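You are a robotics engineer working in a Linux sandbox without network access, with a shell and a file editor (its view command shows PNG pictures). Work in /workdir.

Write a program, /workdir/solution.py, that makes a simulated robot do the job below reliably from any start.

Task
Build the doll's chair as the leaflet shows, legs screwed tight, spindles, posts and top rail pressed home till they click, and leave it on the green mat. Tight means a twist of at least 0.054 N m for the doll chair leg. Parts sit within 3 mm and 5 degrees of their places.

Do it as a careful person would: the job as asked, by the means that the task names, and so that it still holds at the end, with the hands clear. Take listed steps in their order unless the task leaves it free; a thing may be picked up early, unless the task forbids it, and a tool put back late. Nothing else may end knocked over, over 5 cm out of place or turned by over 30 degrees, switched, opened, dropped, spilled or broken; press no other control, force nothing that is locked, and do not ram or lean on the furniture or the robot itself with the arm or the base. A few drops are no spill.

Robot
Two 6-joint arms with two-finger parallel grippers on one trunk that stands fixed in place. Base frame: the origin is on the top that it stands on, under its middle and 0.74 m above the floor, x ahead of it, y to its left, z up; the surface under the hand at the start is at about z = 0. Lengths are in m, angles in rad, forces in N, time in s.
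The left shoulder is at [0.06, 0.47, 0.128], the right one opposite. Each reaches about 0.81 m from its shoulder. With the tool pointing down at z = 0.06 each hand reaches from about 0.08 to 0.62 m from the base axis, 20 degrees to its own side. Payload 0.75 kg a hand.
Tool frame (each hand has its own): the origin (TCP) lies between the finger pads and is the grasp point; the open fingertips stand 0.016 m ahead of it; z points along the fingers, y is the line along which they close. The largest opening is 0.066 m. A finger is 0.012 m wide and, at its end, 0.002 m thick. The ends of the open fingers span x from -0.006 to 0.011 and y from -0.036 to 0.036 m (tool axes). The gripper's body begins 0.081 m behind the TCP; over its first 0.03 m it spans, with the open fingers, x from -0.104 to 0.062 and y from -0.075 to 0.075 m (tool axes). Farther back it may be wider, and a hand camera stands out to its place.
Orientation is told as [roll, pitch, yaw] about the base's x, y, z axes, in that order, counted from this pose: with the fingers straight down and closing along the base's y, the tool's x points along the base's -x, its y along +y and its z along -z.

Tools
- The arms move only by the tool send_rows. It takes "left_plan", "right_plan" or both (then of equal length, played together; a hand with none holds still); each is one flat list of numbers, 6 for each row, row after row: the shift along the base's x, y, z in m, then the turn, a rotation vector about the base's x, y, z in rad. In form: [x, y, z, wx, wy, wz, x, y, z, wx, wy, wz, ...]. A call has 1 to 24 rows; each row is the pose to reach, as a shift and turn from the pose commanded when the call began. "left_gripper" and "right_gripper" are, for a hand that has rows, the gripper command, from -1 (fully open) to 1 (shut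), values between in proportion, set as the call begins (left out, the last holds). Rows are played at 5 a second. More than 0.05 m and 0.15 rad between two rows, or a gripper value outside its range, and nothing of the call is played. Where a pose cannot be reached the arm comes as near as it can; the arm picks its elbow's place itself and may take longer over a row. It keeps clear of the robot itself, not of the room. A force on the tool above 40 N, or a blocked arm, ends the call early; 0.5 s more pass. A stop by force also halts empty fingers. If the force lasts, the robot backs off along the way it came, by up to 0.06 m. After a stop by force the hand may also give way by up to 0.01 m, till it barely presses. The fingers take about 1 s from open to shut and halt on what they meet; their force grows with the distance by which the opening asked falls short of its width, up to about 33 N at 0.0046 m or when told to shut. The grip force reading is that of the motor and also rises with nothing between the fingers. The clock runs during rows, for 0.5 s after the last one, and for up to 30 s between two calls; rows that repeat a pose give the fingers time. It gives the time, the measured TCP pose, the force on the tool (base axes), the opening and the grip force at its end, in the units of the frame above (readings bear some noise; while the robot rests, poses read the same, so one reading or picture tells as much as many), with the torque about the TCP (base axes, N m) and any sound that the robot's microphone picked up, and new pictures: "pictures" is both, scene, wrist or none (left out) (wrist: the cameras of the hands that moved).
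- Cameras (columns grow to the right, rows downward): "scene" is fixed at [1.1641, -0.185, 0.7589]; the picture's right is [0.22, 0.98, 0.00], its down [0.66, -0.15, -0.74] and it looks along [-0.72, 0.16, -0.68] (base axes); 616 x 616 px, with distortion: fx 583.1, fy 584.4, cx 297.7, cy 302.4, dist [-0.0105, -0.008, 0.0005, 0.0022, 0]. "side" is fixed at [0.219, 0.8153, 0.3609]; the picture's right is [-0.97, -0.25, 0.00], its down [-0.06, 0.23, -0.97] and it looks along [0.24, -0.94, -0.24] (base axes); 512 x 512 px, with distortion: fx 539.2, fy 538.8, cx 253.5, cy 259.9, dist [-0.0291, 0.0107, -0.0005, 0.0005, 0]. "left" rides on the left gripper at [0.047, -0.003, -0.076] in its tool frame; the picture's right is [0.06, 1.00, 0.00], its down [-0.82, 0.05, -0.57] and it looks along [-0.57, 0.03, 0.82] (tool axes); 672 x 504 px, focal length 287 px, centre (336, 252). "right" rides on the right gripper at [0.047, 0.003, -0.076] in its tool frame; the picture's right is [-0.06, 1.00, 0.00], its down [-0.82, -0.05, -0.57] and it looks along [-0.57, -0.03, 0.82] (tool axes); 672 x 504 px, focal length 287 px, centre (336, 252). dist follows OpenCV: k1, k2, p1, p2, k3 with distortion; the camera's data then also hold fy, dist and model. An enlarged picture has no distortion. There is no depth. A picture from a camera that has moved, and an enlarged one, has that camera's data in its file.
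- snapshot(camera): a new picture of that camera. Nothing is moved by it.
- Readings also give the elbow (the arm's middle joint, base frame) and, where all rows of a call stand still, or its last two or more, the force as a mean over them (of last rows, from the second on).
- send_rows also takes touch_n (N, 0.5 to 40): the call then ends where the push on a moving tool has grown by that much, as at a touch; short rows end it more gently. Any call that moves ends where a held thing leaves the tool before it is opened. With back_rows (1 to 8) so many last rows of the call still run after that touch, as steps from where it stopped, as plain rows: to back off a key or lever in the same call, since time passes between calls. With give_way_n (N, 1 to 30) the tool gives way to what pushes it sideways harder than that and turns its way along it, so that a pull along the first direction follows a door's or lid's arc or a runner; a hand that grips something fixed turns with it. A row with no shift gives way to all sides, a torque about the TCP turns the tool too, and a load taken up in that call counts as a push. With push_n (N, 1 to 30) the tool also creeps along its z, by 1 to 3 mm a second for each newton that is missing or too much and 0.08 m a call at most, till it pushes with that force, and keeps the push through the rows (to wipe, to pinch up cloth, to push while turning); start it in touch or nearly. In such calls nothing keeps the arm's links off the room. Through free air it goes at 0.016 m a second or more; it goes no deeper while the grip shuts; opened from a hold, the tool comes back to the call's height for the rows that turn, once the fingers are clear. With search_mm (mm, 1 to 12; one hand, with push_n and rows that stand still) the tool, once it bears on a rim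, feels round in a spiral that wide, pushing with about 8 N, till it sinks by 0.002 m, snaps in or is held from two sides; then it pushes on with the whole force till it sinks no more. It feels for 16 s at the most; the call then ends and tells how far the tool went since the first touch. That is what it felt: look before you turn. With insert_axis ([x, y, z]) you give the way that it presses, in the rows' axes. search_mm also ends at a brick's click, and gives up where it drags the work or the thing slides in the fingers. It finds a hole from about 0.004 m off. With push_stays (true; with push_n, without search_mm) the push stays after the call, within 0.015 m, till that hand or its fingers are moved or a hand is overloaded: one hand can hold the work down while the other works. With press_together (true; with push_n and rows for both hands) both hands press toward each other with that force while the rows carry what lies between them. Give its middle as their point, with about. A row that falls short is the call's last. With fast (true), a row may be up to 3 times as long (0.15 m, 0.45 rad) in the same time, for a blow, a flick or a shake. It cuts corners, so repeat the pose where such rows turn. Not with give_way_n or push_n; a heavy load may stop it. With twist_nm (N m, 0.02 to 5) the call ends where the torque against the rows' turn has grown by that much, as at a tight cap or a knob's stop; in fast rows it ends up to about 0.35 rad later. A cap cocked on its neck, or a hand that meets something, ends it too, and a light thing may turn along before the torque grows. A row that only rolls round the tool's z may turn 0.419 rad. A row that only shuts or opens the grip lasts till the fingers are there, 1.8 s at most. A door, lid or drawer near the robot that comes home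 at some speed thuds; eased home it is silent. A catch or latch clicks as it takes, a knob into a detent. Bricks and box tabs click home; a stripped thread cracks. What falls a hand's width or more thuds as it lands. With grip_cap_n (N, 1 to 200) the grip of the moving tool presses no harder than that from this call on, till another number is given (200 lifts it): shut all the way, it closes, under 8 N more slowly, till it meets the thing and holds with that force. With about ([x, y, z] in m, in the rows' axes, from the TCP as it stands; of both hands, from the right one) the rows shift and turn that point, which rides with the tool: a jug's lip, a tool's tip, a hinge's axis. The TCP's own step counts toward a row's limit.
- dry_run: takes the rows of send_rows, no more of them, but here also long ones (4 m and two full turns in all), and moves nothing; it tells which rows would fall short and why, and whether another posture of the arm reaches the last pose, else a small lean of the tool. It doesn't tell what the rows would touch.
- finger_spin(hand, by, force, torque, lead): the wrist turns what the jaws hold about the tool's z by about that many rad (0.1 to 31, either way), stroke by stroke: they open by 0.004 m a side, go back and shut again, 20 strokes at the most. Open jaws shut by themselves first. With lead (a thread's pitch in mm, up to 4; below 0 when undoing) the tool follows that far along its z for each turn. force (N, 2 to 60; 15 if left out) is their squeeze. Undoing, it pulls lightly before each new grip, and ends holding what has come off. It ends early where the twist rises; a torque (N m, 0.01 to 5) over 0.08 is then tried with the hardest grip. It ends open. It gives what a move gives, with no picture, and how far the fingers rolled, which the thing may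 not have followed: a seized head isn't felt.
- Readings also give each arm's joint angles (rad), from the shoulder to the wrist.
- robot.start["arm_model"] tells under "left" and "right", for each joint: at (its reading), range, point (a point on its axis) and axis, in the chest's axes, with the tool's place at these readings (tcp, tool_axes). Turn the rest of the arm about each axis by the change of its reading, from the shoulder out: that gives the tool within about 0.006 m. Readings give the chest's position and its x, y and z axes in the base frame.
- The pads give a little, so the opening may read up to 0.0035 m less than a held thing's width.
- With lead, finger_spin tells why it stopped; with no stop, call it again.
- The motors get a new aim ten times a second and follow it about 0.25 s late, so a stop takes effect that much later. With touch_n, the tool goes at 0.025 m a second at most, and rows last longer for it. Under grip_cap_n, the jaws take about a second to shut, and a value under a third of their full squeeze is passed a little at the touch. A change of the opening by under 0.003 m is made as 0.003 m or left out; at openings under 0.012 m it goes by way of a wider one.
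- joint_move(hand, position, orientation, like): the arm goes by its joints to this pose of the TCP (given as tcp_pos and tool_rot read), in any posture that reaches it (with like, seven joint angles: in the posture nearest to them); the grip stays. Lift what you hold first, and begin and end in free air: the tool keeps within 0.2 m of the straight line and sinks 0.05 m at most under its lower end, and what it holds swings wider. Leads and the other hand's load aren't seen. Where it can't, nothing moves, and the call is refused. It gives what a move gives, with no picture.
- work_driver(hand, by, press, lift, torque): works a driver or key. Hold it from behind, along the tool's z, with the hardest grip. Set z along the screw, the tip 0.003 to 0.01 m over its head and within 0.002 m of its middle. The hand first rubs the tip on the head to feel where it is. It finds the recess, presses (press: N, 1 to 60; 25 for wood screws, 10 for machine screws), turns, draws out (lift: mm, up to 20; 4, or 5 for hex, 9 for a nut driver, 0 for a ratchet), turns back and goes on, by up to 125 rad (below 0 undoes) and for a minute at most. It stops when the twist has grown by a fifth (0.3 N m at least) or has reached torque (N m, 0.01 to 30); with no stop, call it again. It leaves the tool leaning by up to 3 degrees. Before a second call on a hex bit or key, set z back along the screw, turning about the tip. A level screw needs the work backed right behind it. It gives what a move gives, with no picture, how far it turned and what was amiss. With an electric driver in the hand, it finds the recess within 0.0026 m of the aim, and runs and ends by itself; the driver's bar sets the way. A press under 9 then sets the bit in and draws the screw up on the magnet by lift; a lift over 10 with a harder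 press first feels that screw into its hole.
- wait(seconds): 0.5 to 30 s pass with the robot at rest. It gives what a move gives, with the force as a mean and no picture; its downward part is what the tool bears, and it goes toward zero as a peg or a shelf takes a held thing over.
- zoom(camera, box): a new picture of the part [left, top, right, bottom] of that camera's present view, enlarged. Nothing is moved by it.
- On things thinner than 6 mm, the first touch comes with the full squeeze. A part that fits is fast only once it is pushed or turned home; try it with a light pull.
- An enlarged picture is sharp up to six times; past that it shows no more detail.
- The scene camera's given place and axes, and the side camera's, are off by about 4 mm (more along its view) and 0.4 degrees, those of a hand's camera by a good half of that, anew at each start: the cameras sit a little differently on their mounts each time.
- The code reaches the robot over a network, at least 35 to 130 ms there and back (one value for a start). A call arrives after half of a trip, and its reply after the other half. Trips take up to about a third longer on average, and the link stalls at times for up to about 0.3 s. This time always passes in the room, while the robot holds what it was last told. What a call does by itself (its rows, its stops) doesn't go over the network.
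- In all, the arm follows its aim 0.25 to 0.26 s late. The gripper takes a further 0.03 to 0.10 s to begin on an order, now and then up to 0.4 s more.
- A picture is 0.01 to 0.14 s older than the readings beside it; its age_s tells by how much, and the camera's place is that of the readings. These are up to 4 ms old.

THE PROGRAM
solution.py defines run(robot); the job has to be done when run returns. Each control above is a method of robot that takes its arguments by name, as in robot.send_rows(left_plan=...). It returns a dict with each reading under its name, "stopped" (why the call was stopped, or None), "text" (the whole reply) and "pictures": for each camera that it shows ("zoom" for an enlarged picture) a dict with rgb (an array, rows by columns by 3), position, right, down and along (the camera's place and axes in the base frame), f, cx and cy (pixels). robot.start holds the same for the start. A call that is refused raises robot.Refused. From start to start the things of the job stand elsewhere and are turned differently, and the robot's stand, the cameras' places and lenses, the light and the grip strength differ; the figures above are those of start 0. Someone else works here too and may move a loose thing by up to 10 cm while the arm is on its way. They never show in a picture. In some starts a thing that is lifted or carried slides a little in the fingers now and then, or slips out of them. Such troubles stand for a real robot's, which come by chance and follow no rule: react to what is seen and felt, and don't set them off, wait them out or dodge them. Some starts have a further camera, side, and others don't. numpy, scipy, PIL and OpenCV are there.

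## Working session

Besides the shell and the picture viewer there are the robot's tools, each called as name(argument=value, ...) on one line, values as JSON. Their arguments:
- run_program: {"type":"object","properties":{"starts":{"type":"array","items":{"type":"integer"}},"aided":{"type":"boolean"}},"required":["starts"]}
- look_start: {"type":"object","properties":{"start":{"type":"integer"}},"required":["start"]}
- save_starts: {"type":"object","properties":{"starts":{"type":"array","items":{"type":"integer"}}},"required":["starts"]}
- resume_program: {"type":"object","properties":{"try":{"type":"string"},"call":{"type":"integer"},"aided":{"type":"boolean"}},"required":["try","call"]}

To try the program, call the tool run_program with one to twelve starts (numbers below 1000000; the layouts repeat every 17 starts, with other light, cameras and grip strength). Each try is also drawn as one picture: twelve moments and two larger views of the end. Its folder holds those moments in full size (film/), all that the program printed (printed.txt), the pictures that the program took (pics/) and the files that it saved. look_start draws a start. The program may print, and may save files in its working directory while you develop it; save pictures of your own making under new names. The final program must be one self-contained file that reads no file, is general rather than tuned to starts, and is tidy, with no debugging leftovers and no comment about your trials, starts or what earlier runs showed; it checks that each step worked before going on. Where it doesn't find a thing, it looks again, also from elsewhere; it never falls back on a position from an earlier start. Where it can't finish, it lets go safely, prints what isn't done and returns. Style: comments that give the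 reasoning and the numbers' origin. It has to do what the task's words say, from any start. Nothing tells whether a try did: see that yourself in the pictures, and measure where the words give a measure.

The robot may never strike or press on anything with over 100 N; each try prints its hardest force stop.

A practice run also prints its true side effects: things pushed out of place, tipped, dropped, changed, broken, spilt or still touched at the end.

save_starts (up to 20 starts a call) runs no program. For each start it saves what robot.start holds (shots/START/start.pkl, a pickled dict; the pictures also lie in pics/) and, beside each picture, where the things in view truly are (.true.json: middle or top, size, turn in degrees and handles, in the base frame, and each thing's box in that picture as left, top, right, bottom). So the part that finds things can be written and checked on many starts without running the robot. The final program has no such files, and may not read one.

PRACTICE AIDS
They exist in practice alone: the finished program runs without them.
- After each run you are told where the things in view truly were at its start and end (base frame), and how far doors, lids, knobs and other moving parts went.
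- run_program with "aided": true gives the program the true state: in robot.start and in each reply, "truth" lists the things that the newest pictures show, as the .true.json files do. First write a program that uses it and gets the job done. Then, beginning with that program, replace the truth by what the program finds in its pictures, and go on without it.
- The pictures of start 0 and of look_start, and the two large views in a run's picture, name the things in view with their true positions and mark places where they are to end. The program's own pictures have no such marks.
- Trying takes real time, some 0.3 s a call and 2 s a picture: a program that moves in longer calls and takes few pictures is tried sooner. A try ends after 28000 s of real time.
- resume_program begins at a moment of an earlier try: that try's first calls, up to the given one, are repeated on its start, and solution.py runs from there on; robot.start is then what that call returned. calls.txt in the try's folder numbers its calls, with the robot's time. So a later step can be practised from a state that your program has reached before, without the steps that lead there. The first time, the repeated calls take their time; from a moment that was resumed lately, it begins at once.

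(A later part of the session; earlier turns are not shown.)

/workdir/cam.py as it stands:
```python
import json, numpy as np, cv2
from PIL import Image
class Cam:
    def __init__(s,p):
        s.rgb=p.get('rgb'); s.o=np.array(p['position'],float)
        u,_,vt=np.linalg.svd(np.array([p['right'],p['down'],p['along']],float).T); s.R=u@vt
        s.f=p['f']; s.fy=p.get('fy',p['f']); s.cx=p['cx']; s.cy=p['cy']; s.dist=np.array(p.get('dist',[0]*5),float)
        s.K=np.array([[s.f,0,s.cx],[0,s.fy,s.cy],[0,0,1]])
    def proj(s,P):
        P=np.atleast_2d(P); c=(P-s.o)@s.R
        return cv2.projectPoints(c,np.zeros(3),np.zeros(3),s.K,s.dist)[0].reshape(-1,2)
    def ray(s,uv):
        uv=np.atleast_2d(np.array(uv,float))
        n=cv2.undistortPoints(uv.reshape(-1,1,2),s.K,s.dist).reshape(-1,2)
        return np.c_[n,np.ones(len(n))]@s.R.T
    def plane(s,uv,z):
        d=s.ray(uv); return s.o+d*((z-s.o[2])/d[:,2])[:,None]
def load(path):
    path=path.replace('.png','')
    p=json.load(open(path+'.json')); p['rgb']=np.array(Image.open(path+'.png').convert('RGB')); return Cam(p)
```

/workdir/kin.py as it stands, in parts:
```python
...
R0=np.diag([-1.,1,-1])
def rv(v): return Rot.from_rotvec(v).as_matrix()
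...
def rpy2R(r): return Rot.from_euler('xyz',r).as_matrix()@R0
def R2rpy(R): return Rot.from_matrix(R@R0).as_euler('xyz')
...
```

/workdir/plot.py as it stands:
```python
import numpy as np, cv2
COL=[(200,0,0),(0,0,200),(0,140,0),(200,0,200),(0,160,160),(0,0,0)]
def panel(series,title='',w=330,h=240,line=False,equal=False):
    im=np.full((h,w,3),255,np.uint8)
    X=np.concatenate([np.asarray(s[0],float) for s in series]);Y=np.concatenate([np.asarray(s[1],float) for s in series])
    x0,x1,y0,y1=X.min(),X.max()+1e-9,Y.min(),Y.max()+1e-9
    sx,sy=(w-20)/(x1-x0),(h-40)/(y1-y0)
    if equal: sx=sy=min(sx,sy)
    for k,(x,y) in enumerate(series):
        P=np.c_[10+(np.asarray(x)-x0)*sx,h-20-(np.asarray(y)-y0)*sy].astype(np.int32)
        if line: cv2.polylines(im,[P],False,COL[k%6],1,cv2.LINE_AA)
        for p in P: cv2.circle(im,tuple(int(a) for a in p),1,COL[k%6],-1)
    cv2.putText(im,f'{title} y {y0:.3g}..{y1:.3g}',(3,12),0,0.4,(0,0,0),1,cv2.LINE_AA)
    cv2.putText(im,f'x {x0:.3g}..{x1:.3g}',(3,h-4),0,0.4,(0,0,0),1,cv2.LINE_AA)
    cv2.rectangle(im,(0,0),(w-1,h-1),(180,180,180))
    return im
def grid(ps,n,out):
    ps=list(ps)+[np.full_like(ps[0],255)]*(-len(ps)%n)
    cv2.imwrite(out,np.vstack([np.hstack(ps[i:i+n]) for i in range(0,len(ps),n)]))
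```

View /workdir/view/a.png

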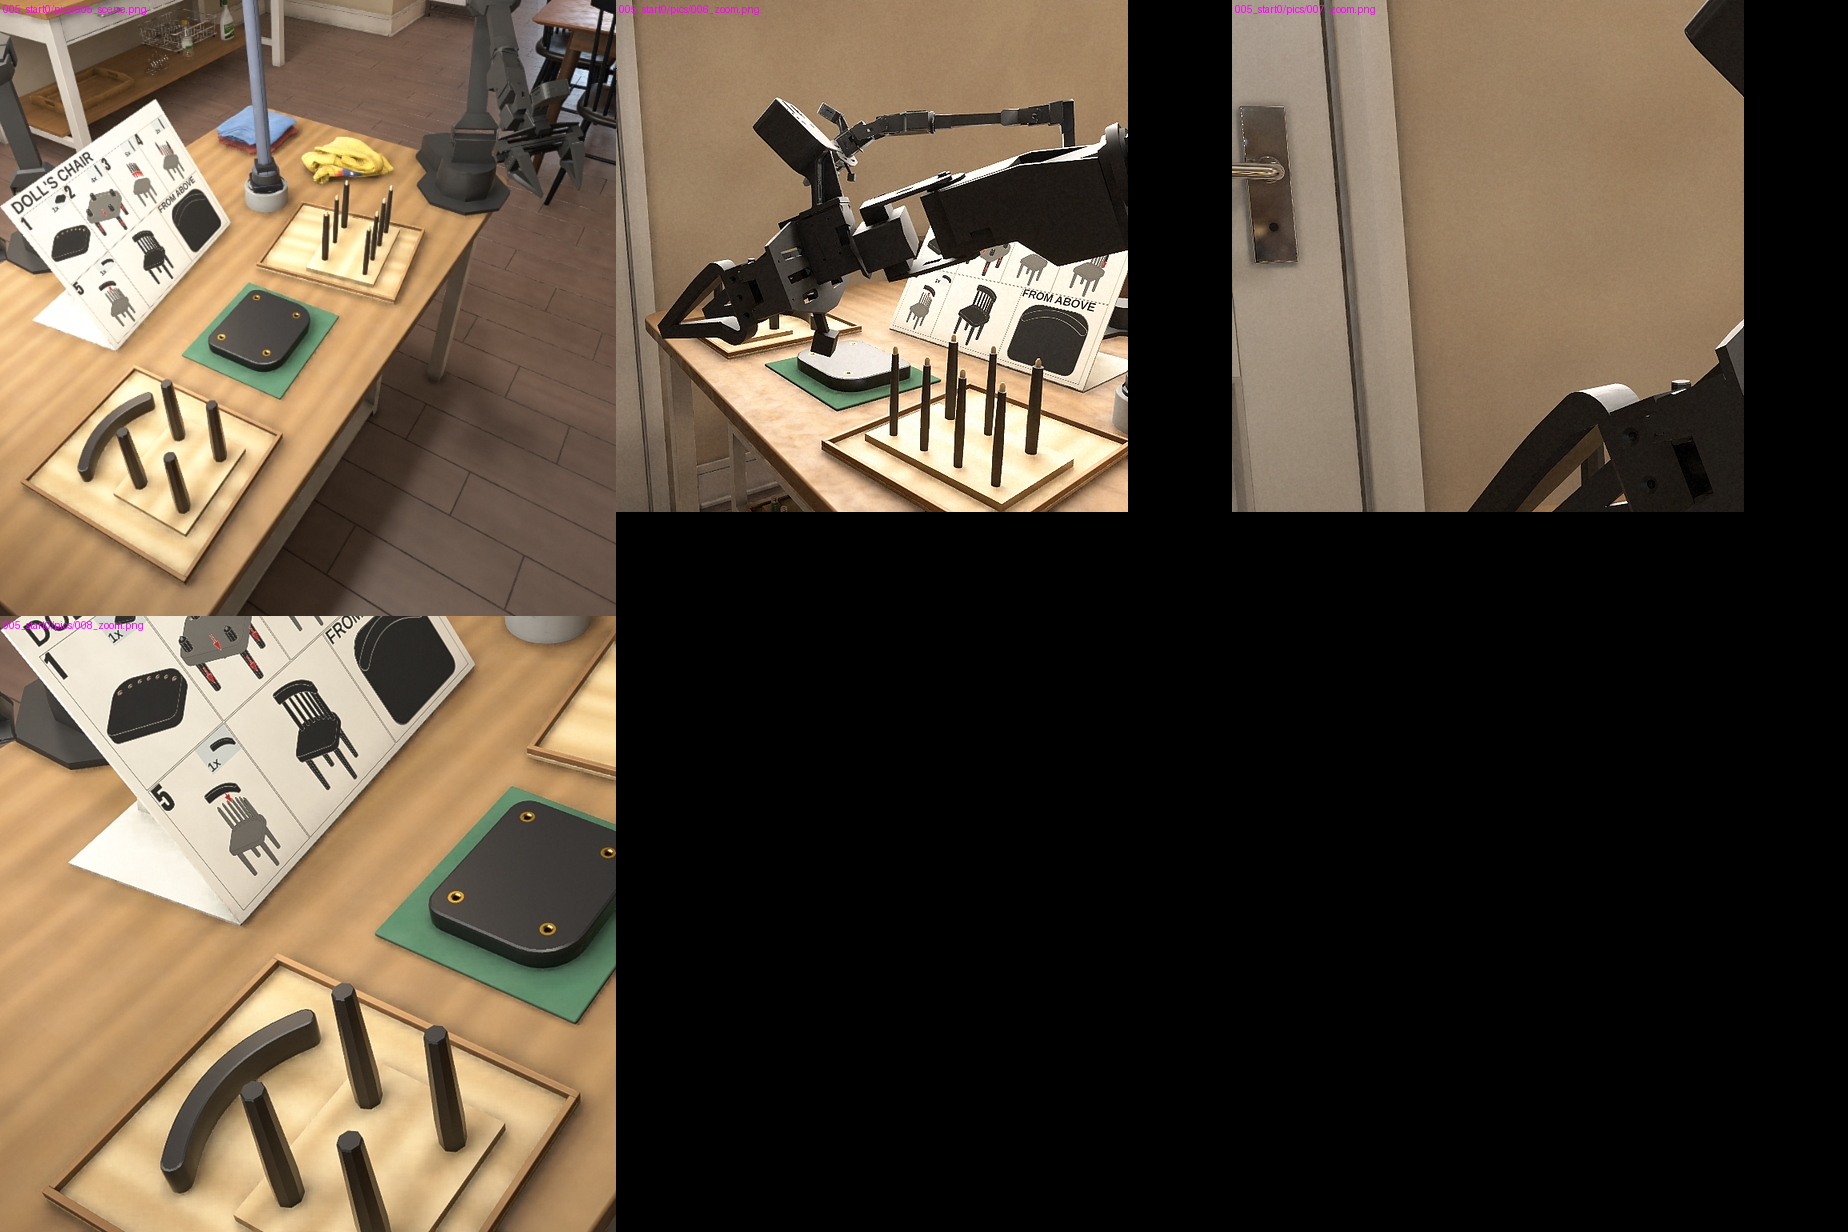

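```bash
cd /workdir; cat > solution.py <<'EOF'
import numpy as np, pickle, sys
sys.path.insert(0,'/workdir')
from kin import *
def run(robot):
    L=[]
    robot.joint_move(hand='left',position=[0.3,0.45,0.25],orientation=[0,0,0])
    robot.joint_move(hand='right',position=[0.42,-0.47,0.33],orientation=[0,0,0])
    for roll,g in ((0,0.7),(1.57,0.7),(1.57,-1)):
        R=rv([0,0,0.0])@rv([0,-1.57,0])@R0@rv([0,0,roll])
        r=robot.joint_move(hand='left',position=[0.55,0.25,0.36],orientation=R2rpy(R).tolist())
        r=robot.send_rows(left_plan=[0]*30,left_gripper=g)
        L.append((r,robot.zoom(camera='side',box=[60,0,360,300])))
    R=rv([0,0,0.0])@rv([0,-1.3,0])@R0
    r=robot.joint_move(hand='left',position=[0.4,0.75,0.3],orientation=R2rpy(rv([0,0,0.9])@R).tolist())
    r=robot.joint_move(hand='right',position=[0.58,-0.4,0.2],orientation=[0,0,0])
    L.append((r,robot.zoom(camera='side',box=[130,60,450,300])))
    pickle.dump(L,open('log.pkl','wb'))
EOF
```

```text
(no output)
```

run_program(starts=[0])

```text
start 0: the program ran to its end; ended at 21 s after 14 calls; force stops 0; side effects: none; picture: runs/006_start0/film.png
truly, at the start (base frame, m): green mat top [0.434, -0.086, 0.005], turned 139.0 degrees; doll chair seat middle [0.434, -0.086, 0.016], turned 139.0 degrees; doll chair leg middle [0.743, -0.251, 0.074], turned 139.0 degrees; doll chair leg middle [0.675, -0.192, 0.074], turned 139.0 degrees; doll chair leg middle [0.694, -0.308, 0.074], turned 139.0 degrees; doll chair leg middle [0.626, -0.249, 0.074], turned 139.0 degrees; corner post middle [0.261, 0.074, 0.069], turned 145.0 degrees; thin spindle middle [0.325, 0.139, 0.069], turned 145.0 degrees; thin spindle middle [0.284, 0.167, 0.069], turned 145.0 degrees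; thin spindle middle [0.212, 0.108, 0.069], turned 145.0 degrees; thin spindle middle [0.243, 0.196, 0.069], turned 145.0 degrees; thin spindle middle [0.202, 0.225, 0.069], turned 145.0 degrees; corner post middle [0.163, 0.142, 0.069], turned 145.0 degrees; top rail middle [0.602, -0.345, 0.021], turned 139.0 degrees; spindle tray middle [0.223, 0.124, 0.008], turned 145.0 degrees; leaflet middle [0.189, -0.297, 0.133], turned 144.0 degrees
truly, at the end (base frame, m): green mat top [0.434, -0.086, 0.005], turned 139.0 degrees; doll chair seat middle [0.434, -0.086, 0.016], turned 139.0 degrees; doll chair leg middle [0.743, -0.251, 0.074], turned 139.0 degrees; doll chair leg middle [0.675, -0.192, 0.074], turned 139.0 degrees; doll chair leg middle [0.694, -0.308, 0.074], turned 139.0 degrees; doll chair leg middle [0.626, -0.249, 0.074], turned 139.0 degrees; corner post middle [0.261, 0.074, 0.069], turned 145.0 degrees; thin spindle middle [0.325, 0.139, 0.069], turned 145.0 degrees; thin spindle middle [0.284, 0.167, 0.069], turned 145.0 degrees; thin spindle middle [0.212, 0.108, 0.069], turned 145.0 degrees; thin spindle middle [0.243, 0.196, 0.069], turned 145.0 degrees; thin spindle middle [0.202, 0.225, 0.069], turned 145.0 degrees; corner post middle [0.163, 0.142, 0.069], turned 145.0 degrees; top rail middle [0.602, -0.345, 0.021], turned 139.0 degrees; leg tray middle [0.653, -0.286, 0.008], turned 139.0 degrees; green mat middle [0.434, -0.086, 0.003], turned 139.0 degrees
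```

```bash
cd /workdir; rm view/a.png; python3 -c "
import pickle,glob
from kin import *
from cam import *
L=pickle.load(open(glob.glob('runs/006*/log.pkl')[0],'rb'))
out=[]
for i,(r,z) in enumerate(L):
    c=Cam(z['pictures']['zoom']); im=cv2.resize(np.clip(255*(c.rgb/255.)**0.6,0,255).astype(np.uint8),None,fx=1.5,fy=1.5)
    h='left' if i<3 else 'right'
    p=np.array(r[h+'_tcp_pos']);R=rpy2R(r[h+'_tool_rot'])
    e=R[:,0] if i in(0,3) else R[:,1]
    if i<3:
      for a in np.arange(-0.1,0.101,0.02):
        uv=(c.proj([p+e*a+R[:,2]*0.02,p+e*a-R[:,2]*0.24])*1.5).astype(int); cv2.line(im,tuple(uv[0]),tuple(uv[1]),(255,0,0) if abs(a)<1e-6 else (0,200,255),1)
      for a in np.arange(-0.24,0.021,0.02):
        uv=(c.proj([p+e*0.1+R[:,2]*a,p-e*0.1+R[:,2]*a])*1.5).astype(int); cv2.line(im,tuple(uv[0]),tuple(uv[1]),(255,0,0) if abs(a)<1e-6 else (0,200,255),1)
    else:
      for P in ([0.06,-0.47,0.128],r['right_elbow'],p-0.2*R[:,2],p): cv2.circle(im,tuple((c.proj(np.array(P))[0]*1.5).astype(int)),4,(255,0,0),-1)
    out.append(im)
Image.fromarray(np.vstack([np.hstack(out[:2]),np.hstack(out[2:])])).save('view/a.png')
"
```

```text
(no output)
```

View /workdir/view/a.png

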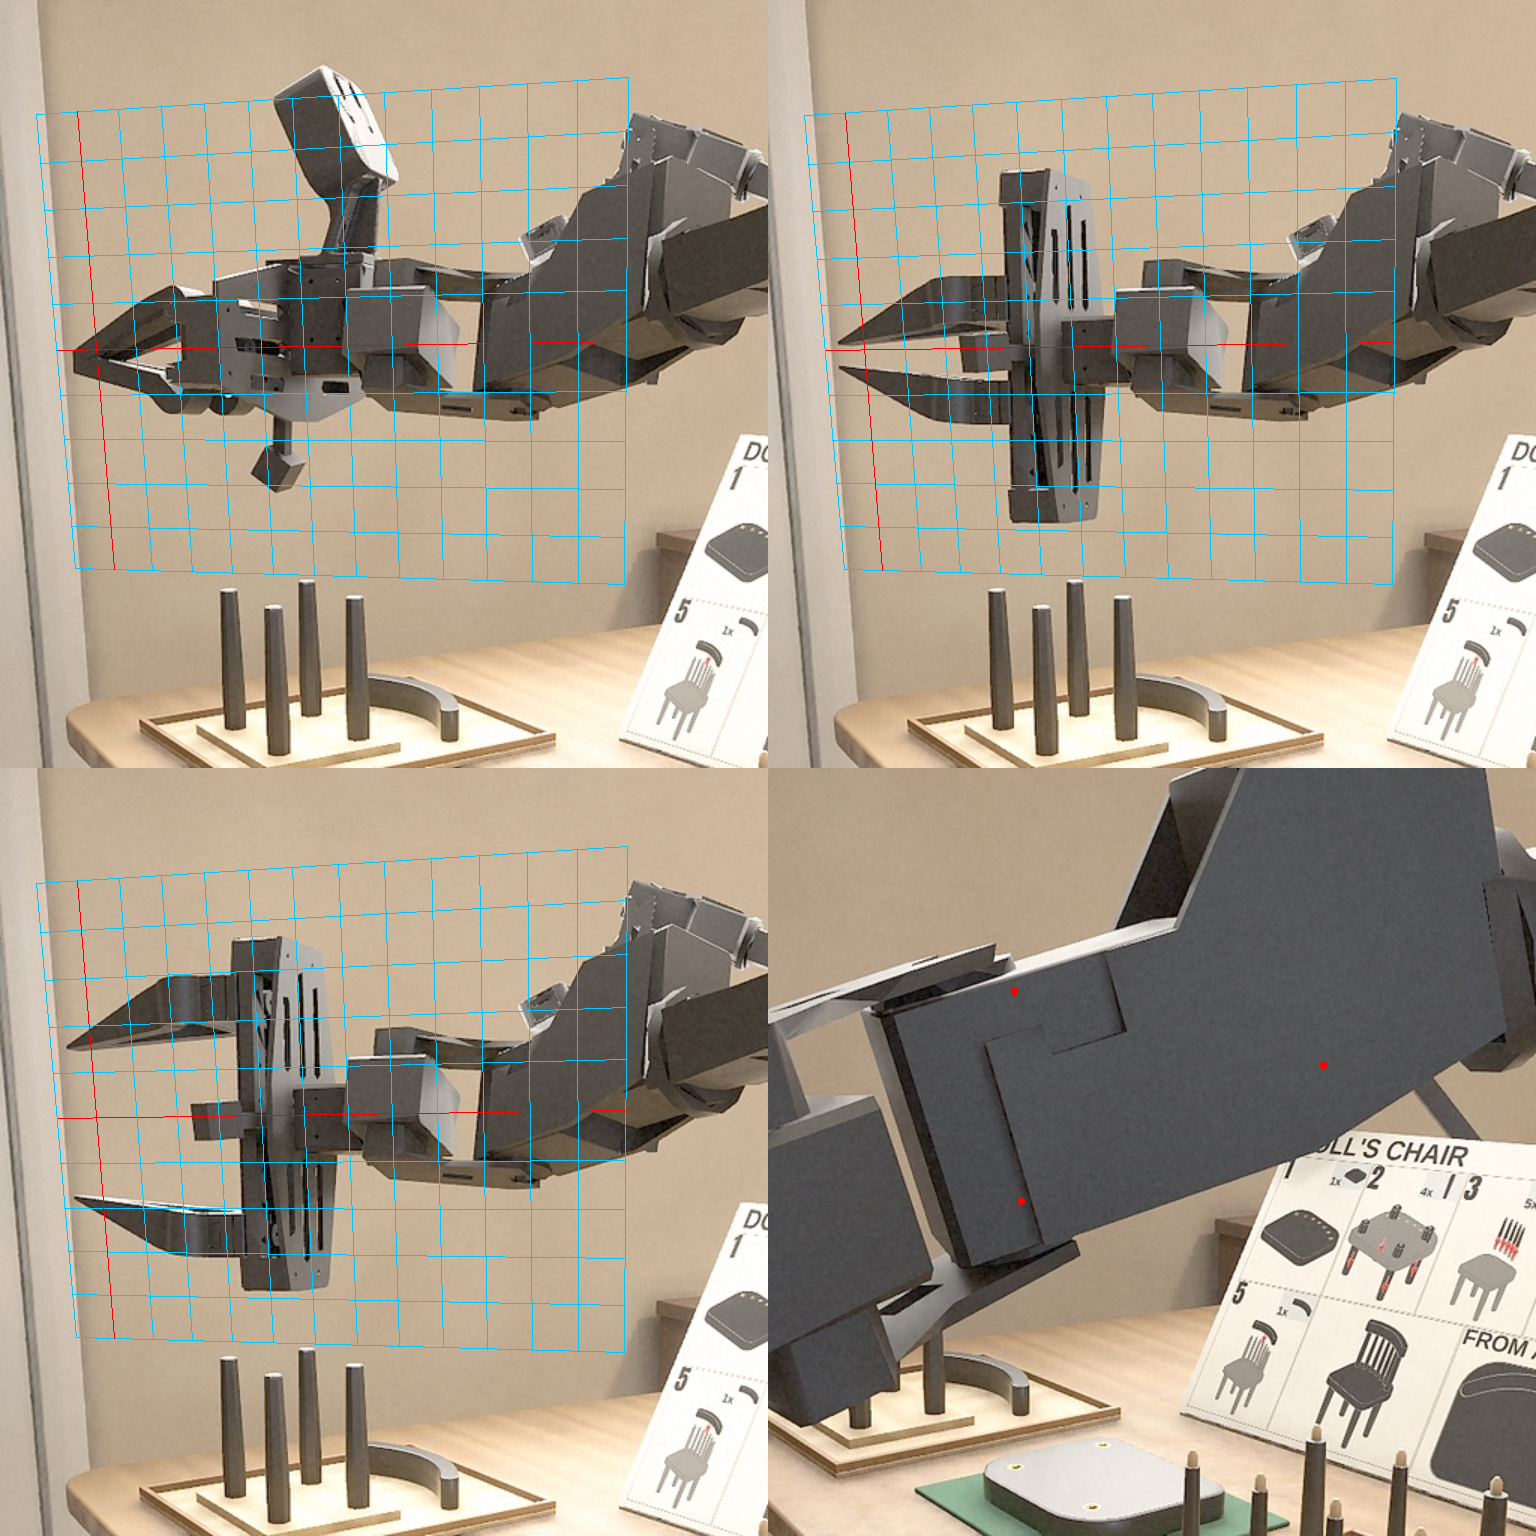

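```bash
mkdir -p /workdir/src; cd /workdir
cat > src/a_geom.py <<'EOF'
import cv2
import numpy as np
from scipy.spatial.transform import Rotation

EX, EY, EZ = np.eye(3)
DOWN = np.diag([-1.0, 1.0, -1.0])  # tool axes at roll = pitch = yaw = 0


class Trouble(Exception):
    """A step could not be done or did not pass its check."""


# ---------------------------------------------------------------- geometry

def unit(v):
    v = np.asarray(v, float)
    return v / np.maximum(np.linalg.norm(v, axis=-1, keepdims=True), 1e-12)


def norm(v):
    return float(np.linalg.norm(v))


def wrap(angle):
    return (angle + np.pi) % (2 * np.pi) - np.pi


def rot(vector):
    return cv2.Rodrigues(np.array(vector, float).reshape(3))[0]


def rotvec(matrix):
    return Rotation.from_matrix(matrix).as_rotvec()


def pose(position=(0, 0, 0), axes=None):
    T = np.eye(4)
    T[:3, 3] = position
    if axes is not None:
        T[:3, :3] = axes
    return T


def inv(T):
    return pose(-T[:3, :3].T @ T[:3, 3], T[:3, :3].T)


def apply(T, points):
    return np.asarray(points, float) @ T[:3, :3].T + T[:3, 3]


def shifted(T, shift):
    return pose(T[:3, 3] + shift, T[:3, :3])


def turned(T, vector, about):
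    """T turned by a rotation vector about a point, both in base axes."""
    R = rot(vector)
    return pose(about + R @ (T[:3, 3] - about), R @ T[:3, :3])


def difference(A, B):
    """Shift and turn (base axes) that lead from pose B to pose A."""
    return np.r_[A[:3, 3] - B[:3, 3], rotvec(A[:3, :3] @ B[:3, :3].T)]


def stepped(T, step):
    return pose(T[:3, 3] + step[:3], rot(step[3:]) @ T[:3, :3])


def between(a, b):
    """Rotation vector of the shortest turn from direction a to direction b."""
    axis = np.cross(a, b)
    return unit(axis) * np.arctan2(norm(axis), np.dot(a, b))


def heading(v):
    return float(np.arctan2(v[1], v[0]))


def level(angle):
    return np.array([np.cos(angle), np.sin(angle), 0.0])


def tool_axes(towards, tilt=0.0, roll=0.0):
    """Fingers leaning by tilt from straight down to the heading; they close level at roll 0."""
    return rot(EZ * towards) @ rot(-EY * tilt) @ DOWN @ rot(EZ * roll)


def turns(angles, axis):
    """Stack of rotation matrices about base axis 1 (y) or 2 (z)."""
    i, j = (2, 0) if axis == 1 else (0, 1)
    R = np.zeros(np.shape(angles) + (3, 3))
    R[..., axis, axis] = 1
    R[..., i, i] = R[..., j, j] = np.cos(angles)
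    R[..., j, i] = np.sin(angles)
    R[..., i, j] = -np.sin(angles)
    return R


# ---------------------------------------------------------------- obstacles
# Each obstacle is a function from points (..., 3) to their distance from it.

def capsule(a, b, radius):
    a, b = np.array(a, float), np.array(b, float)

    def distance(p):
        t = np.clip((p - a) @ (b - a) / max(np.dot(b - a, b - a), 1e-12), 0, 1)
        return np.linalg.norm(p - a - t[..., None] * (b - a), axis=-1) - radius
    return distance


def block(T, size):
    back, half = inv(T), np.array(size) / 2

    def distance(p):
        d = np.abs(apply(back, p)) - half
        return np.linalg.norm(np.maximum(d, 0), axis=-1) + np.minimum(d.max(-1), 0)
    return distance


def balls(centres, radii):
    def distance(p):
        square = (p * p).sum(-1)[..., None] - 2 * p @ centres.T + (centres * centres).sum(-1)
        return (np.sqrt(np.maximum(square, 0)) - radii).min(-1)
    return distance


def beads(a, b, radius, count):
    """Rows of x, y, z, radius along a line."""
    return np.c_[np.linspace(a, b, count), np.full(count, radius)]
EOF
cat > src/b_arm.py <<'EOF'


# ---------------------------------------------------------------- the arms

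JOINTS = [0, 1, 3, 4, 5, 6]  # the third of the seven readings is a dummy
ELBOW_OFFSET = 0.0596        # the elbow stands this far ahead of the upper arm's line


def hand_balls(opening):
    """Balls that fill the hand (tool frame); its outline was measured in side views."""
    parts = [beads((0, -0.056, -0.093), (0, 0.056, -0.093), 0.028, 5),      # finger rail
             beads((0, 0, -0.125), (0, 0, -0.2), 0.036, 3),                 # wrist
             beads((-0.09, -0.008, -0.117), (-0.09, 0.008, -0.117), 0.033, 2),  # block on a stalk
             [(-0.048, 0, -0.12, 0.018), (0.047, 0, -0.08, 0.016)]]         # stalk, camera
    for side in (-1, 1):
        y = opening / 2
        for z, x, out, radius in ((0.011, 0.003, 0.002, 0.003), (0.0, 0.006, 0.005, 0.005),
                                  (-0.014, 0.01, 0.01, 0.008), (-0.032, 0.013, 0.016, 0.012),
                                  (-0.056, 0.013, 0.017, 0.013)):
            parts.append([(-x, side * (y + out), z, radius), (x, side * (y + out), z, radius)])
    return np.vstack(parts)


class Kinematics:
    """Closed-form model of one arm. Joint vectors are [heading, shoulder, elbow, forearm roll,
    wrist pitch, wrist roll], the left arm's mirrored readings turned to the right arm's signs."""

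    def __init__(self, start, side):
        model = start["arm_model"][side]
        points = np.array(model["point"]) + start["chest position"]
        self.signs = np.array([-1, 1, 1, -1, 1, -1]) if side == "left" else np.ones(6)
        self.shoulder = points[1]
        self.upper = norm(points[3] - points[1])
        self.fore = norm(points[5] - points[3])
        self.hand = norm(np.add(model["tcp"], start["chest position"]) - points[5])
        self.bend = np.arcsin(ELBOW_OFFSET / self.upper)
        limits = np.sort(np.array(model["range"])[JOINTS] * self.signs[:, None], axis=1)
        self.low, self.high = limits[:, 0] + 0.06, limits[:, 1] - 0.06
        # Nearly stretched, the elbow has to swing widely for a millimetre of reach.
        self.low[2] = self.bend + 0.22

    def frames(self, q):
        """Axes of the upper arm, forearm and tool and places of elbow, wrist and TCP."""
        q = np.asarray(q, float)
        waist = turns(q[..., 0], 2)
        upper = waist @ turns(q[..., 1], 1)
        fore = waist @ turns(q[..., 1] + q[..., 2], 1)
        tool = fore @ turns(q[..., 3], 2) @ turns(q[..., 4], 1) @ turns(q[..., 5], 2)
        elbow = self.shoulder + upper @ (self.upper * np.array([np.sin(self.bend), 0, np.cos(self.bend)]))
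        wrist = elbow + self.fore * fore[..., 2]
        return upper, fore, tool, elbow, wrist, wrist + self.hand * tool[..., 2]

    def forward(self, q):
        _, _, tool, _, _, tcp = self.frames(q)
        return pose(tcp, tool)

    def solutions(self, T):
        """Both wrist postures (elbow up) for a tool pose, limits not checked."""
        wrist = T[:3, 3] - self.hand * T[:3, 2] - self.shoulder
        reach = norm(wrist)
        cosine = (reach ** 2 - self.upper ** 2 - self.fore ** 2) / (2 * self.upper * self.fore)
        if abs(cosine) > 1:
            return []
        fold = np.arccos(cosine)
        lean = np.arccos(wrist[2] / reach) - np.arctan2(self.fore * np.sin(fold), self.upper + self.fore * cosine)
        arm = [heading(wrist), lean - self.bend, fold + self.bend]
        W = (turns(arm[0], 2) @ turns(lean + fold, 1)).T @ T[:3, :3]
        roll, spin = np.arctan2(W[1, 2], W[0, 2]), np.arctan2(W[2, 1], -W[2, 0])
        pitch = np.arccos(np.clip(W[2, 2], -1, 1))
        return [np.array(arm + [roll, pitch, spin]),
                np.array(arm + [wrap(roll + np.pi), -pitch, wrap(spin + np.pi)])]

    def inverse(self, T, near):
        """The posture for a tool pose that continues from near, or None."""
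        found = self.solutions(T)
        return min(found, key=lambda q: norm(q - near)) if found else None

    def allowed(self, q):
        return q is not None and bool(np.all(q > self.low) and np.all(q < self.high))

    def body(self, q, tool_balls):
        """Centres (..., n, 3) and radii (n) of balls that fill the arm and its hand."""
        upper, fore, tool, elbow, _, tcp = self.frames(q)
        links = ((upper, self.shoulder, UPPER_ARM), (fore, elbow, FOREARM), (tool, tcp, tool_balls))
        centres = [np.asarray(at)[..., None, :] + b[:, :3] @ np.swapaxes(R, -1, -2) for R, at, b in links]
        return np.concatenate(centres, axis=-2), np.concatenate([b[:, 3] for _, _, b in links])


UPPER_ARM = np.vstack([beads((0, 0, 0.1), (0, 0, 0.28), 0.02, 10), beads((0.01, 0, 0.3), (0.06, 0, 0.3), 0.035, 3)])
FOREARM = np.vstack([beads((0, 0, 0.03), (0, 0, 0.15), 0.026, 6), beads((0, 0, 0.18), (0, 0, 0.27), 0.036, 4)])
EOF
cat > build.py <<'EOF'
import sys,glob
files=sorted(glob.glob('/workdir/src/[a-y]_*.py'))
extra=sys.argv[1:]
txt=''.join(open(f).read() for f in files+extra)
open('/workdir/solution.py','w').write(txt)
open('/workdir/lib.py','w').write(''.join(open(f).read() for f in files))
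EOF
python3 build.py; python3 -c "
from lib import *
import pickle
np.set_printoptions(precision=4,suppress=True)
for s in (0,6,13):
  st=pickle.load(open(f'shots/{s}/start.pkl','rb'))
  for h in ('left','right'):
    K=Kinematics(st,h); q=np.array(st[h+'_joint angles'])[JOINTS]*K.signs
    T=K.forward(q); Tr=pose(st[h+'_tcp_pos'],Rotation.from_euler('xyz',st[h+'_tool_rot']).as_matrix()@DOWN)
    print(K.upper,K.fore,K.hand,difference(T,Tr),K.inverse(Tr,q)-q)
"
```

```text
0.30586358070224706 0.3000412305000765 0.19973174509826921 [-0.      0.0003  0.0001 -0.0012  0.0019 -0.0002] [-0.0012  0.001  -0.0014  0.0023  0.0002 -0.0011]
0.3058838995436013 0.300017266169799 0.19972115561452178 [-0.0005  0.     -0.0001 -0.0011  0.0019  0.0014] [-0.0008  0.     -0.0005 -0.0003 -0.0016  0.0006]
0.30586451248878155 0.29999948333288845 0.1997246855048219 [-0.0002 -0.     -0.0005  0.0018  0.0016 -0.0019] [ 0.0004 -0.0013  0.0005  0.0001 -0.0016 -0.0015]
0.30585029017478466 0.29997554900358125 0.19978683640320255 [-0.0002 -0.0002 -0.0003 -0.0014  0.0011  0.0011] [-0.0002  0.0002 -0.0013  0.0017  0.0015  0.001 ]
0.3059066033939117 0.2999560801184067 0.19973209556803834 [-0.      0.      0.0003  0.0003 -0.      0.0001] [ 0.0001 -0.0006  0.0022 -0.0002 -0.0018  0.0001]
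0.3058727513198912 0.2999740488775654 0.1998228715637927 [-0.0001  0.0003  0.0001  0.0021 -0.0003  0.0021] [ 0.      0.0006 -0.0003 -0.0014  0.0013  0.002 ]
```

```bash
cd /workdir; cat > src/c_move.py <<'EOF'


class Arm(Kinematics):
    """Moves one arm. Poses here are those of the motors; see Hand for the true ones."""

    def __init__(self, cell, side):
        super().__init__(cell.robot.start, side)
        self.cell, self.side = cell, side
        self.load = np.zeros((0, 4))  # balls of what the hand holds (tool frame)
        self.read(cell.robot.start)
        self.aim = None               # commanded joints

    def read(self, reply):
        side = self.side
        if side + "_tcp_pos" not in reply:
            return
        axes = Rotation.from_euler("xyz", reply[side + "_tool_rot"]).as_matrix() @ DOWN
        self.tcp = pose(reply[side + "_tcp_pos"], axes)
        self.q = np.array(reply[side + "_joint angles"])[JOINTS] * self.signs
        self.opening = reply[side + "_gripper_width"]
        self.squeeze = reply[side + "_grasp_force"]
        self.force = np.array(reply[side + "_contact_force"])

    def swing(self, q):
        """Go by the joints; this also fixes the commanded pose anew."""
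        T = self.forward(q)
        like = np.insert(q * self.signs, 2, 0.0)
        self.cell.call("joint_move", hand=self.side, position=T[:3, 3].tolist(), like=like.tolist(),
                       orientation=Rotation.from_matrix(T[:3, :3] @ DOWN).as_euler("xyz").tolist())
        self.aim = np.array(q)

    def rows(self, postures, **options):
        """Play commanded postures as rows, one call for every 24."""
        for first in range(0, len(postures), 24):
            start, part = self.forward(self.aim), postures[first:first + 24]
            plan = np.concatenate([difference(self.forward(q), start) for q in part])
            reply = self.cell.call("send_rows", **{self.side + "_plan": plan.tolist()}, **options)
            self.aim = np.array(part[-1])
            if reply["stopped"]:
                break
        return reply

    def spaced(self, corners, speed=1.0):
        """Postures along a path through corners, eased at both ends and inside a row's limits."""
        fine = np.vstack([np.linspace(a, b, 20, endpoint=False) for a, b in zip(corners, corners[1:])] + [corners[-1]])
        _, _, tool, _, _, tcp = self.frames(fine)
        cost = np.max([np.linalg.norm(np.diff(tcp, axis=0), axis=1) / 0.03,
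                       np.linalg.norm(np.diff(tool, axis=0), axis=(1, 2)) / np.sqrt(2) / 0.095,
                       np.abs(np.diff(fine, axis=0)).max(1) / 0.12], axis=0)
        run = np.r_[0, np.cumsum(cost + 1e-9)]
        t = np.linspace(0, 1, int(np.ceil(run[-1] / speed)) + 1)[1:]
        at = (t - 0.45 * np.sin(2 * np.pi * t) / (2 * np.pi)) * run[-1]
        return list(np.stack([np.interp(at, run, fine[:, j]) for j in range(6)], axis=1))

    def clearance(self, q, obstacles, opening=None, load=None):
        """Least gap between the arm at postures q (..., 6) and the obstacles."""
        tool = hand_balls(self.opening if opening is None else opening)
        centres, radii = self.body(q, np.vstack([tool, self.load if load is None else load]))
        return np.min([(distance(centres) - radii).min(-1) for distance in obstacles], axis=0)

    def as_obstacle(self):
        return balls(*self.body(self.q, np.vstack([hand_balls(self.opening), self.load])))

    def route(self, start, goal, obstacles, margin=0.03):
        """Corners of a joint path that keeps the margin, or as much of it as its ends have."""
        ends = self.clearance(np.array([start, goal]), obstacles)

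        def free(a, b):
            q = np.linspace(a, b, int(np.abs(b - a).max() / 0.04) + 3)
            away = np.abs(q[:, None] - np.array([start, goal])).max(-1)
            needed = np.minimum(margin, (ends - 0.002 + 0.04 * away).min(-1))
            return np.all(self.clearance(q, obstacles) >= needed)

        if free(start, goal):
            return [start, goal]
        draw = np.random.default_rng(0)
        trees = [[([start], 0.0)], [([goal], 0.0)]]
        for spread in np.linspace(0.15, 1.0, 500):
            via = start + (goal - start) * draw.uniform(-0.1, 1.1, 6) + spread * draw.normal(size=6) * [0.4, 0.5, 0.5, 0.5, 0.5, 0.5]
            via = np.clip(via, self.low, self.high)
            via[4] = np.sign(goal[4]) * max(abs(via[4]), 0.3)
            if self.clearance(via, obstacles) < margin:
                continue
            joined = []
            for tree in trees:
                for path, cost in sorted(tree, key=lambda b: b[1] + norm(b[0][-1] - via))[:3]:
                    if free(path[-1], via):
                        tree.append((path + [via], cost + norm(path[-1] - via)))
                        joined.append(path + [via])
                        break
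            if len(joined) == 2:
                return joined[0] + joined[1][-2::-1]
        raise Trouble(f"no free way for the {self.side} arm")
EOF
cat > devtools.py <<'EOF'
import pickle, time, numpy as np
from lib import *
class Rec:
    """robot wrapper that logs every call"""
    def __init__(s,robot):
        s.r=robot; s.start=robot.start; s.Refused=robot.Refused
        s.f=open('log.pkl','wb'); pickle.dump(('start',{},robot.start,0),s.f); s.n=0; s.truth=robot.start.get('truth')
    def __getattr__(s,name):
        def f(**k):
            t=time.time(); s.n+=1
            r=getattr(s.r,name)(**k)
            if r.get('truth'): s.truth=r['truth']
            pickle.dump((name,k,r,time.time()-t),s.f); s.f.flush()
            return r
        return f
    def note(s,name,data): pickle.dump((name,data,{},0),s.f); s.f.flush()
def readlog(d):
    import glob
    f=open(glob.glob(f'/workdir/runs/{d}/log.pkl')[0],'rb'); L=[]
    while True:
        try: L.append(pickle.load(f))
        except EOFError: return L
def truth_pose(t):
    R=rot(EZ*np.radians(t['yaw']))
    if t.get('tilt',0)>90: R=R@rot(EX*np.pi)
    return pose(t.get('centre',t.get('top')),R)
LEAF={1:([0.15,-0.25],135),6:([0.19,-0.29],140)}
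def leaflet_obst(c,yaw):
    T=pose([c[0],c[1],0],rot(EZ*np.radians(yaw)))  # front is -y
    a=np.arctan2(0.265,0.134)
    return [block(T@pose([0,-0.0965+0.067,0.1325],rot(EX*a)),[0.42,0.297,0.006]),block(T@pose([0,0,0.06]),[0.42,0.07,0.12])]
def truth_obst(truth):
    O=[lambda p:p[...,2]-0.005, capsule([0,0,0],[0,0,1.1],0.045)]
    for t in truth:
        if t['name']=='leaflet': O+=leaflet_obst(t['centre'],t['yaw'])
        elif 'centre' in t: O.append(block(truth_pose(t),t['size']))
    return O
EOF
cat > exp1.py <<'EOF'

import sys; sys.path.insert(0,'/workdir')
from devtools import *
class Cell:
    def __init__(s,robot):
        s.robot=robot; s.arms={h:Arm(s,h) for h in ('left','right')}
    def call(s,name,**k):
        r=getattr(s.robot,name)(**k)
        for a in s.arms.values(): a.read(r)
        return r
def run(robot):
    robot=Rec(robot); cell=Cell(robot); T=robot.start['truth']
    seat=truth_pose([t for t in T if 'seat' in t['name']][0]); O=truth_obst(T)
    ins=apply(seat,[[.058,-.05,-.011],[-.058,-.05,-.011],[.052,.038,-.011],[-.052,.038,-.011]])
    L,R=cell.arms['left'],cell.arms['right']
    park={'left':np.array([0,-0.3,1.7,0,1.2,0]),'right':np.array([0,-0.3,1.7,0,1.2,0])}
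    def go(a,q):
        o=O+[(L if a is R else R).as_obstacle()]
        r=a.rows(a.spaced(a.route(a.aim,q,o,0.04)))
        if r['stopped']: print(r['stopped'])
    for a in (L,R): a.swing(a.inverse(shifted(a.tcp,[0,0,0.02]),a.q))
    for a in (L,R): go(a,park[a.side])
    rng=np.random.default_rng(int(seat[0,3]*1e4))
    for a in (R,L):
        Q=[]
        while len(Q)<22:
            h=heading(seat[:3,3]-a.shoulder)
            tilt=rng.uniform(0,1.2) if len(Q)%3 else rng.uniform(0,0.2)
            Rm=tool_axes(h+rng.uniform(-1,1),tilt,rng.uniform(-3,3))
            d=Rm@unit([rng.uniform(-0.45,-0.2),rng.uniform(-0.25,0.25),1])
            p=seat[:3,3]-d*rng.uniform(0.2,0.36)-Rm@[0.047,0,-0.076]
            S=a.solutions(pose(p,Rm))
            if not S or not a.allowed(S[0]) or S[0][4]<0.35 or abs(S[0][3])>1.6 or a.clearance(S[0],O)<0.045: continue
            cam=apply(inv(pose(p,Rm)),ins)-[0.047,0,-0.076]
            ang=np.degrees(np.arctan2(-cam[:,0],cam[:,2]))
            if ang.min()<0 or ang.max()>25 or d[2]>-0.5: 
                if rng.uniform()<1 and (ang.min()<0 or ang.max()>28 or d[2]>-0.5): continue
            Q.append(S[0])
        Q.sort(key=lambda q:q[5])
        for i,q in enumerate(Q):
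            go(a,q)
            steps=[np.zeros(6)]
            if i%7==3: steps+=[s*np.array([1,1,1,1,1,1])*0.045 for s in (1,-1)]+[np.zeros(6)]
            for k,d in enumerate(steps):
                prev=a.aim
                r=a.rows([q+d*0.5+(a.aim-q)*0.5,q+d,q+d])
                cm=a.tcp@pose([0.047,0,-0.076],np.array([[0,1,0],[-0.82,0,-0.57],[-0.57,0,0.82]]).T)
                c=apply(inv(cm),ins); uv=c[:,:2]/c[:,2:]*287+[336,252]
                lo=np.clip(uv.min(0)-45,0,[672,504]); hi=np.clip(uv.max(0)+45,0,[672,504])
                robot.note('sample',dict(side=a.side,aim=a.aim,q=a.q,tcp=a.tcp,k=k,ins=ins))
                robot.zoom(camera=a.side,box=[int(x) for x in (*lo,*hi)])
        go(a,park[a.side])
EOF
python3 build.py exp1.py
```

```text
(no output)
```

run_program(starts=[0,2,3], aided=true)

```text
start 0: the program crashed; ended at 33 s after 20 calls; force stops 0; side effects: none; picture: runs/007_start0/film.png
truly, at the start (base frame, m): green mat top [0.434, -0.086, 0.005], turned 139.0 degrees; doll chair seat middle [0.434, -0.086, 0.016], turned 139.0 degrees; doll chair leg middle [0.743, -0.251, 0.074], turned 139.0 degrees; doll chair leg middle [0.675, -0.192, 0.074], turned 139.0 degrees; doll chair leg middle [0.694, -0.308, 0.074], turned 139.0 degrees; doll chair leg middle [0.626, -0.249, 0.074], turned 139.0 degrees; corner post middle [0.261, 0.074, 0.069], turned 145.0 degrees; thin spindle middle [0.325, 0.139, 0.069], turned 145.0 degrees; thin spindle middle [0.284, 0.167, 0.069], turned 145.0 degrees; thin spindle middle [0.212, 0.108, 0.069], turned 145.0 degrees; thin spindle middle [0.243, 0.196, 0.069], turned 145.0 degrees; thin spindle middle [0.202, 0.225, 0.069], turned 145.0 degrees; corner post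 middle [0.163, 0.142, 0.069], turned 145.0 degrees; top rail middle [0.602, -0.345, 0.021], turned 139.0 degrees; spindle tray middle [0.223, 0.124, 0.008], turned 145.0 degrees; leaflet middle [0.189, -0.297, 0.133], turned 144.0 degrees
truly, at the end (base frame, m): green mat top [0.434, -0.086, 0.005], turned 139.0 degrees; doll chair seat middle [0.434, -0.086, 0.016], turned 139.0 degrees; doll chair leg middle [0.743, -0.251, 0.074], turned 139.0 degrees; doll chair leg middle [0.675, -0.192, 0.074], turned 139.0 degrees; doll chair leg middle [0.694, -0.308, 0.074], turned 139.0 degrees; doll chair leg middle [0.626, -0.249, 0.074], turned 139.0 degrees; corner post middle [0.261, 0.074, 0.069], turned 145.0 degrees; thin spindle middle [0.325, 0.139, 0.069], turned 145.0 degrees; thin spindle middle [0.284, 0.167, 0.069], turned 145.0 degrees; thin spindle middle [0.212, 0.108, 0.069], turned 145.0 degrees; thin spindle middle [0.243, 0.196, 0.069], turned 145.0 degrees; thin spindle middle [0.202, 0.225, 0.069], turned 145.0 degrees; corner post middle [0.163, 0.142, 0.069], turned 145.0 degrees; top rail middle [0.602, -0.345, 0.021], turned 139.0 degrees; green mat middle [0.434, -0.086, 0.003], turned 139.0 degrees; leg tray middle [0.653, -0.286, 0.008], turned 139.0 degrees
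Traceback (most recent call last):
  File "solution.py", line 360, in run
    r=a.rows([q+d*0.5+(a.aim-q)*0.5,q+d,q+d])
  File "/workdir/lib.py", line 258, in rows
    reply = self.cell.call("send_rows", **{self.side + "_plan": plan.tolist()}, **options)
  File "solution.py", line 322, in call
    r=getattr(s.robot,name)(**k)
  File "/workdir/devtools.py", line 11, in f
    r=getattr(s.r,name)(**k)
Refused: row 1 steps farther than a row can; nothing moved

start 2: the program crashed; ended at 30 s after 20 calls; force stops 0; side effects: none; picture: runs/007_start2/film.png
truly, at the start (base frame, m): green mat top [0.411, -0.058, 0.005], turned -37.0 degrees; doll chair seat middle [0.411, -0.058, 0.016], turned -37.0 degrees; doll chair leg middle [0.711, -0.229, 0.074], turned 137.0 degrees; doll chair leg middle [0.645, -0.168, 0.074], turned 137.0 degrees; doll chair leg middle [0.66, -0.284, 0.074], turned 137.0 degrees; doll chair leg middle [0.594, -0.222, 0.074], turned 137.0 degrees; corner post middle [0.246, 0.089, 0.069], turned 130.0 degrees; thin spindle middle [0.325, 0.136, 0.069], turned 130.0 degrees; thin spindle middle [0.293, 0.174, 0.069], turned 130.0 degrees; thin spindle middle [0.208, 0.135, 0.069], turned 130.0 degrees; thin spindle middle [0.26, 0.212, 0.069], turned 130.0 degrees; thin spindle middle [0.228, 0.25, 0.069], turned 130.0 degrees; corner post middle [0.169, 0.181, 0.069], turned 130.0 degrees; top rail middle [0.566, -0.318, 0.021], turned 137.0 degrees; leaflet middle [0.192, -0.283, 0.133], turned 124.0 degrees; green mat middle [0.411, -0.058, 0.003], turned -37.0 degrees
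truly, at the end (base frame, m): green mat top [0.411, -0.058, 0.005], turned -37.0 degrees; doll chair seat middle [0.411, -0.058, 0.016], turned -37.0 degrees; doll chair leg middle [0.711, -0.229, 0.074], turned 137.0 degrees; doll chair leg middle [0.645, -0.168, 0.074], turned 137.0 degrees; doll chair leg middle [0.66, -0.284, 0.074], turned 137.0 degrees; doll chair leg middle [0.594, -0.222, 0.074], turned 137.0 degrees; corner post middle [0.246, 0.089, 0.069], turned 130.0 degrees; thin spindle middle [0.325, 0.136, 0.069], turned 130.0 degrees; thin spindle middle [0.293, 0.174, 0.069], turned 130.0 degrees; thin spindle middle [0.208, 0.135, 0.069], turned 130.0 degrees; thin spindle middle [0.26, 0.212, 0.069], turned 130.0 degrees; thin spindle middle [0.228, 0.25, 0.069], turned 130.0 degrees; corner post middle [0.169, 0.181, 0.069], turned 130.0 degrees; top rail middle [0.566, -0.318, 0.021], turned 137.0 degrees; leaflet middle [0.192, -0.283, 0.133], turned 124.0 degrees; green mat middle [0.411, -0.058, 0.003], turned -37.0 degrees
Traceback (most recent call last):
  File "solution.py", line 360, in run
    r=a.rows([q+d*0.5+(a.aim-q)*0.5,q+d,q+d])
  File "/workdir/lib.py", line 258, in rows
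    reply = self.cell.call("send_rows", **{self.side + "_plan": plan.tolist()}, **options)
  File "solution.py", line 322, in call
    r=getattr(s.robot,name)(**k)
  File "/workdir/devtools.py", line 11, in f
    r=getattr(s.r,name)(**k)
Refused: row 1 steps farther than a row can; nothing moved

start 3: the program crashed; ended at 31 s after 20 calls; force stops 0; side effects: none; picture: runs/007_start3/film.png
truly, at the start (base frame, m): green mat top [0.435, -0.071, 0.005], turned -62.0 degrees; doll chair seat middle [0.435, -0.071, 0.016], turned -62.0 degrees; doll chair leg middle [0.753, -0.268, 0.074], turned 136.0 degrees; doll chair leg middle [0.688, -0.205, 0.074], turned 136.0 degrees; doll chair leg middle [0.701, -0.322, 0.074], turned 136.0 degrees; doll chair leg middle [0.636, -0.259, 0.074], turned 136.0 degrees; corner post middle [0.247, 0.079, 0.069], turned 128.0 degrees; thin spindle middle [0.328, 0.122, 0.069], turned 128.0 degrees; thin spindle middle [0.297, 0.162, 0.069], turned 128.0 degrees; thin spindle middle [0.211, 0.127, 0.069], turned 128.0 degrees; thin spindle middle [0.267, 0.202, 0.069], turned 128.0 degrees; thin spindle middle [0.236, 0.241, 0.069], turned 128.0 degrees; corner post middle [0.174, 0.175, 0.069], turned 128.0 degrees; top rail middle [0.579, -0.38, 0.021], turned 124.0 degrees; leaflet middle [0.165, -0.247, 0.133], turned 126.0 degrees; green mat middle [0.435, -0.071, 0.003], turned -62.0 degrees
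truly, at the end (base frame, m): green mat top [0.435, -0.071, 0.005], turned -62.0 degrees; doll chair seat middle [0.435, -0.071, 0.016], turned -62.0 degrees; doll chair leg middle [0.753, -0.268, 0.074], turned 136.0 degrees; doll chair leg middle [0.688, -0.205, 0.074], turned 136.0 degrees; doll chair leg middle [0.701, -0.322, 0.074], turned 136.0 degrees; doll chair leg middle [0.636, -0.259, 0.074], turned 136.0 degrees; corner post middle [0.247, 0.079, 0.069], turned 128.0 degrees; thin spindle middle [0.328, 0.122, 0.069], turned 128.0 degrees; thin spindle middle [0.297, 0.162, 0.069], turned 128.0 degrees; thin spindle middle [0.211, 0.127, 0.069], turned 128.0 degrees; thin spindle middle [0.267, 0.202, 0.069], turned 128.0 degrees; thin spindle middle [0.236, 0.241, 0.069], turned 128.0 degrees; corner post middle [0.174, 0.175, 0.069], turned 128.0 degrees; top rail middle [0.579, -0.38, 0.021], turned 124.0 degrees; green mat middle [0.435, -0.071, 0.003], turned -62.0 degrees; leaflet middle [0.165, -0.247, 0.133], turned 126.0 degrees
Traceback (most recent call last):
  File "solution.py", line 360, in run
    r=a.rows([q+d*0.5+(a.aim-q)*0.5,q+d,q+d])
  File "/workdir/lib.py", line 258, in rows
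    reply = self.cell.call("send_rows", **{self.side + "_plan": plan.tolist()}, **options)
  File "solution.py", line 322, in call
    r=getattr(s.robot,name)(**k)
  File "/workdir/devtools.py", line 11, in f
    r=getattr(s.r,name)(**k)
Refused: row 1 steps farther than a row can; nothing moved
```

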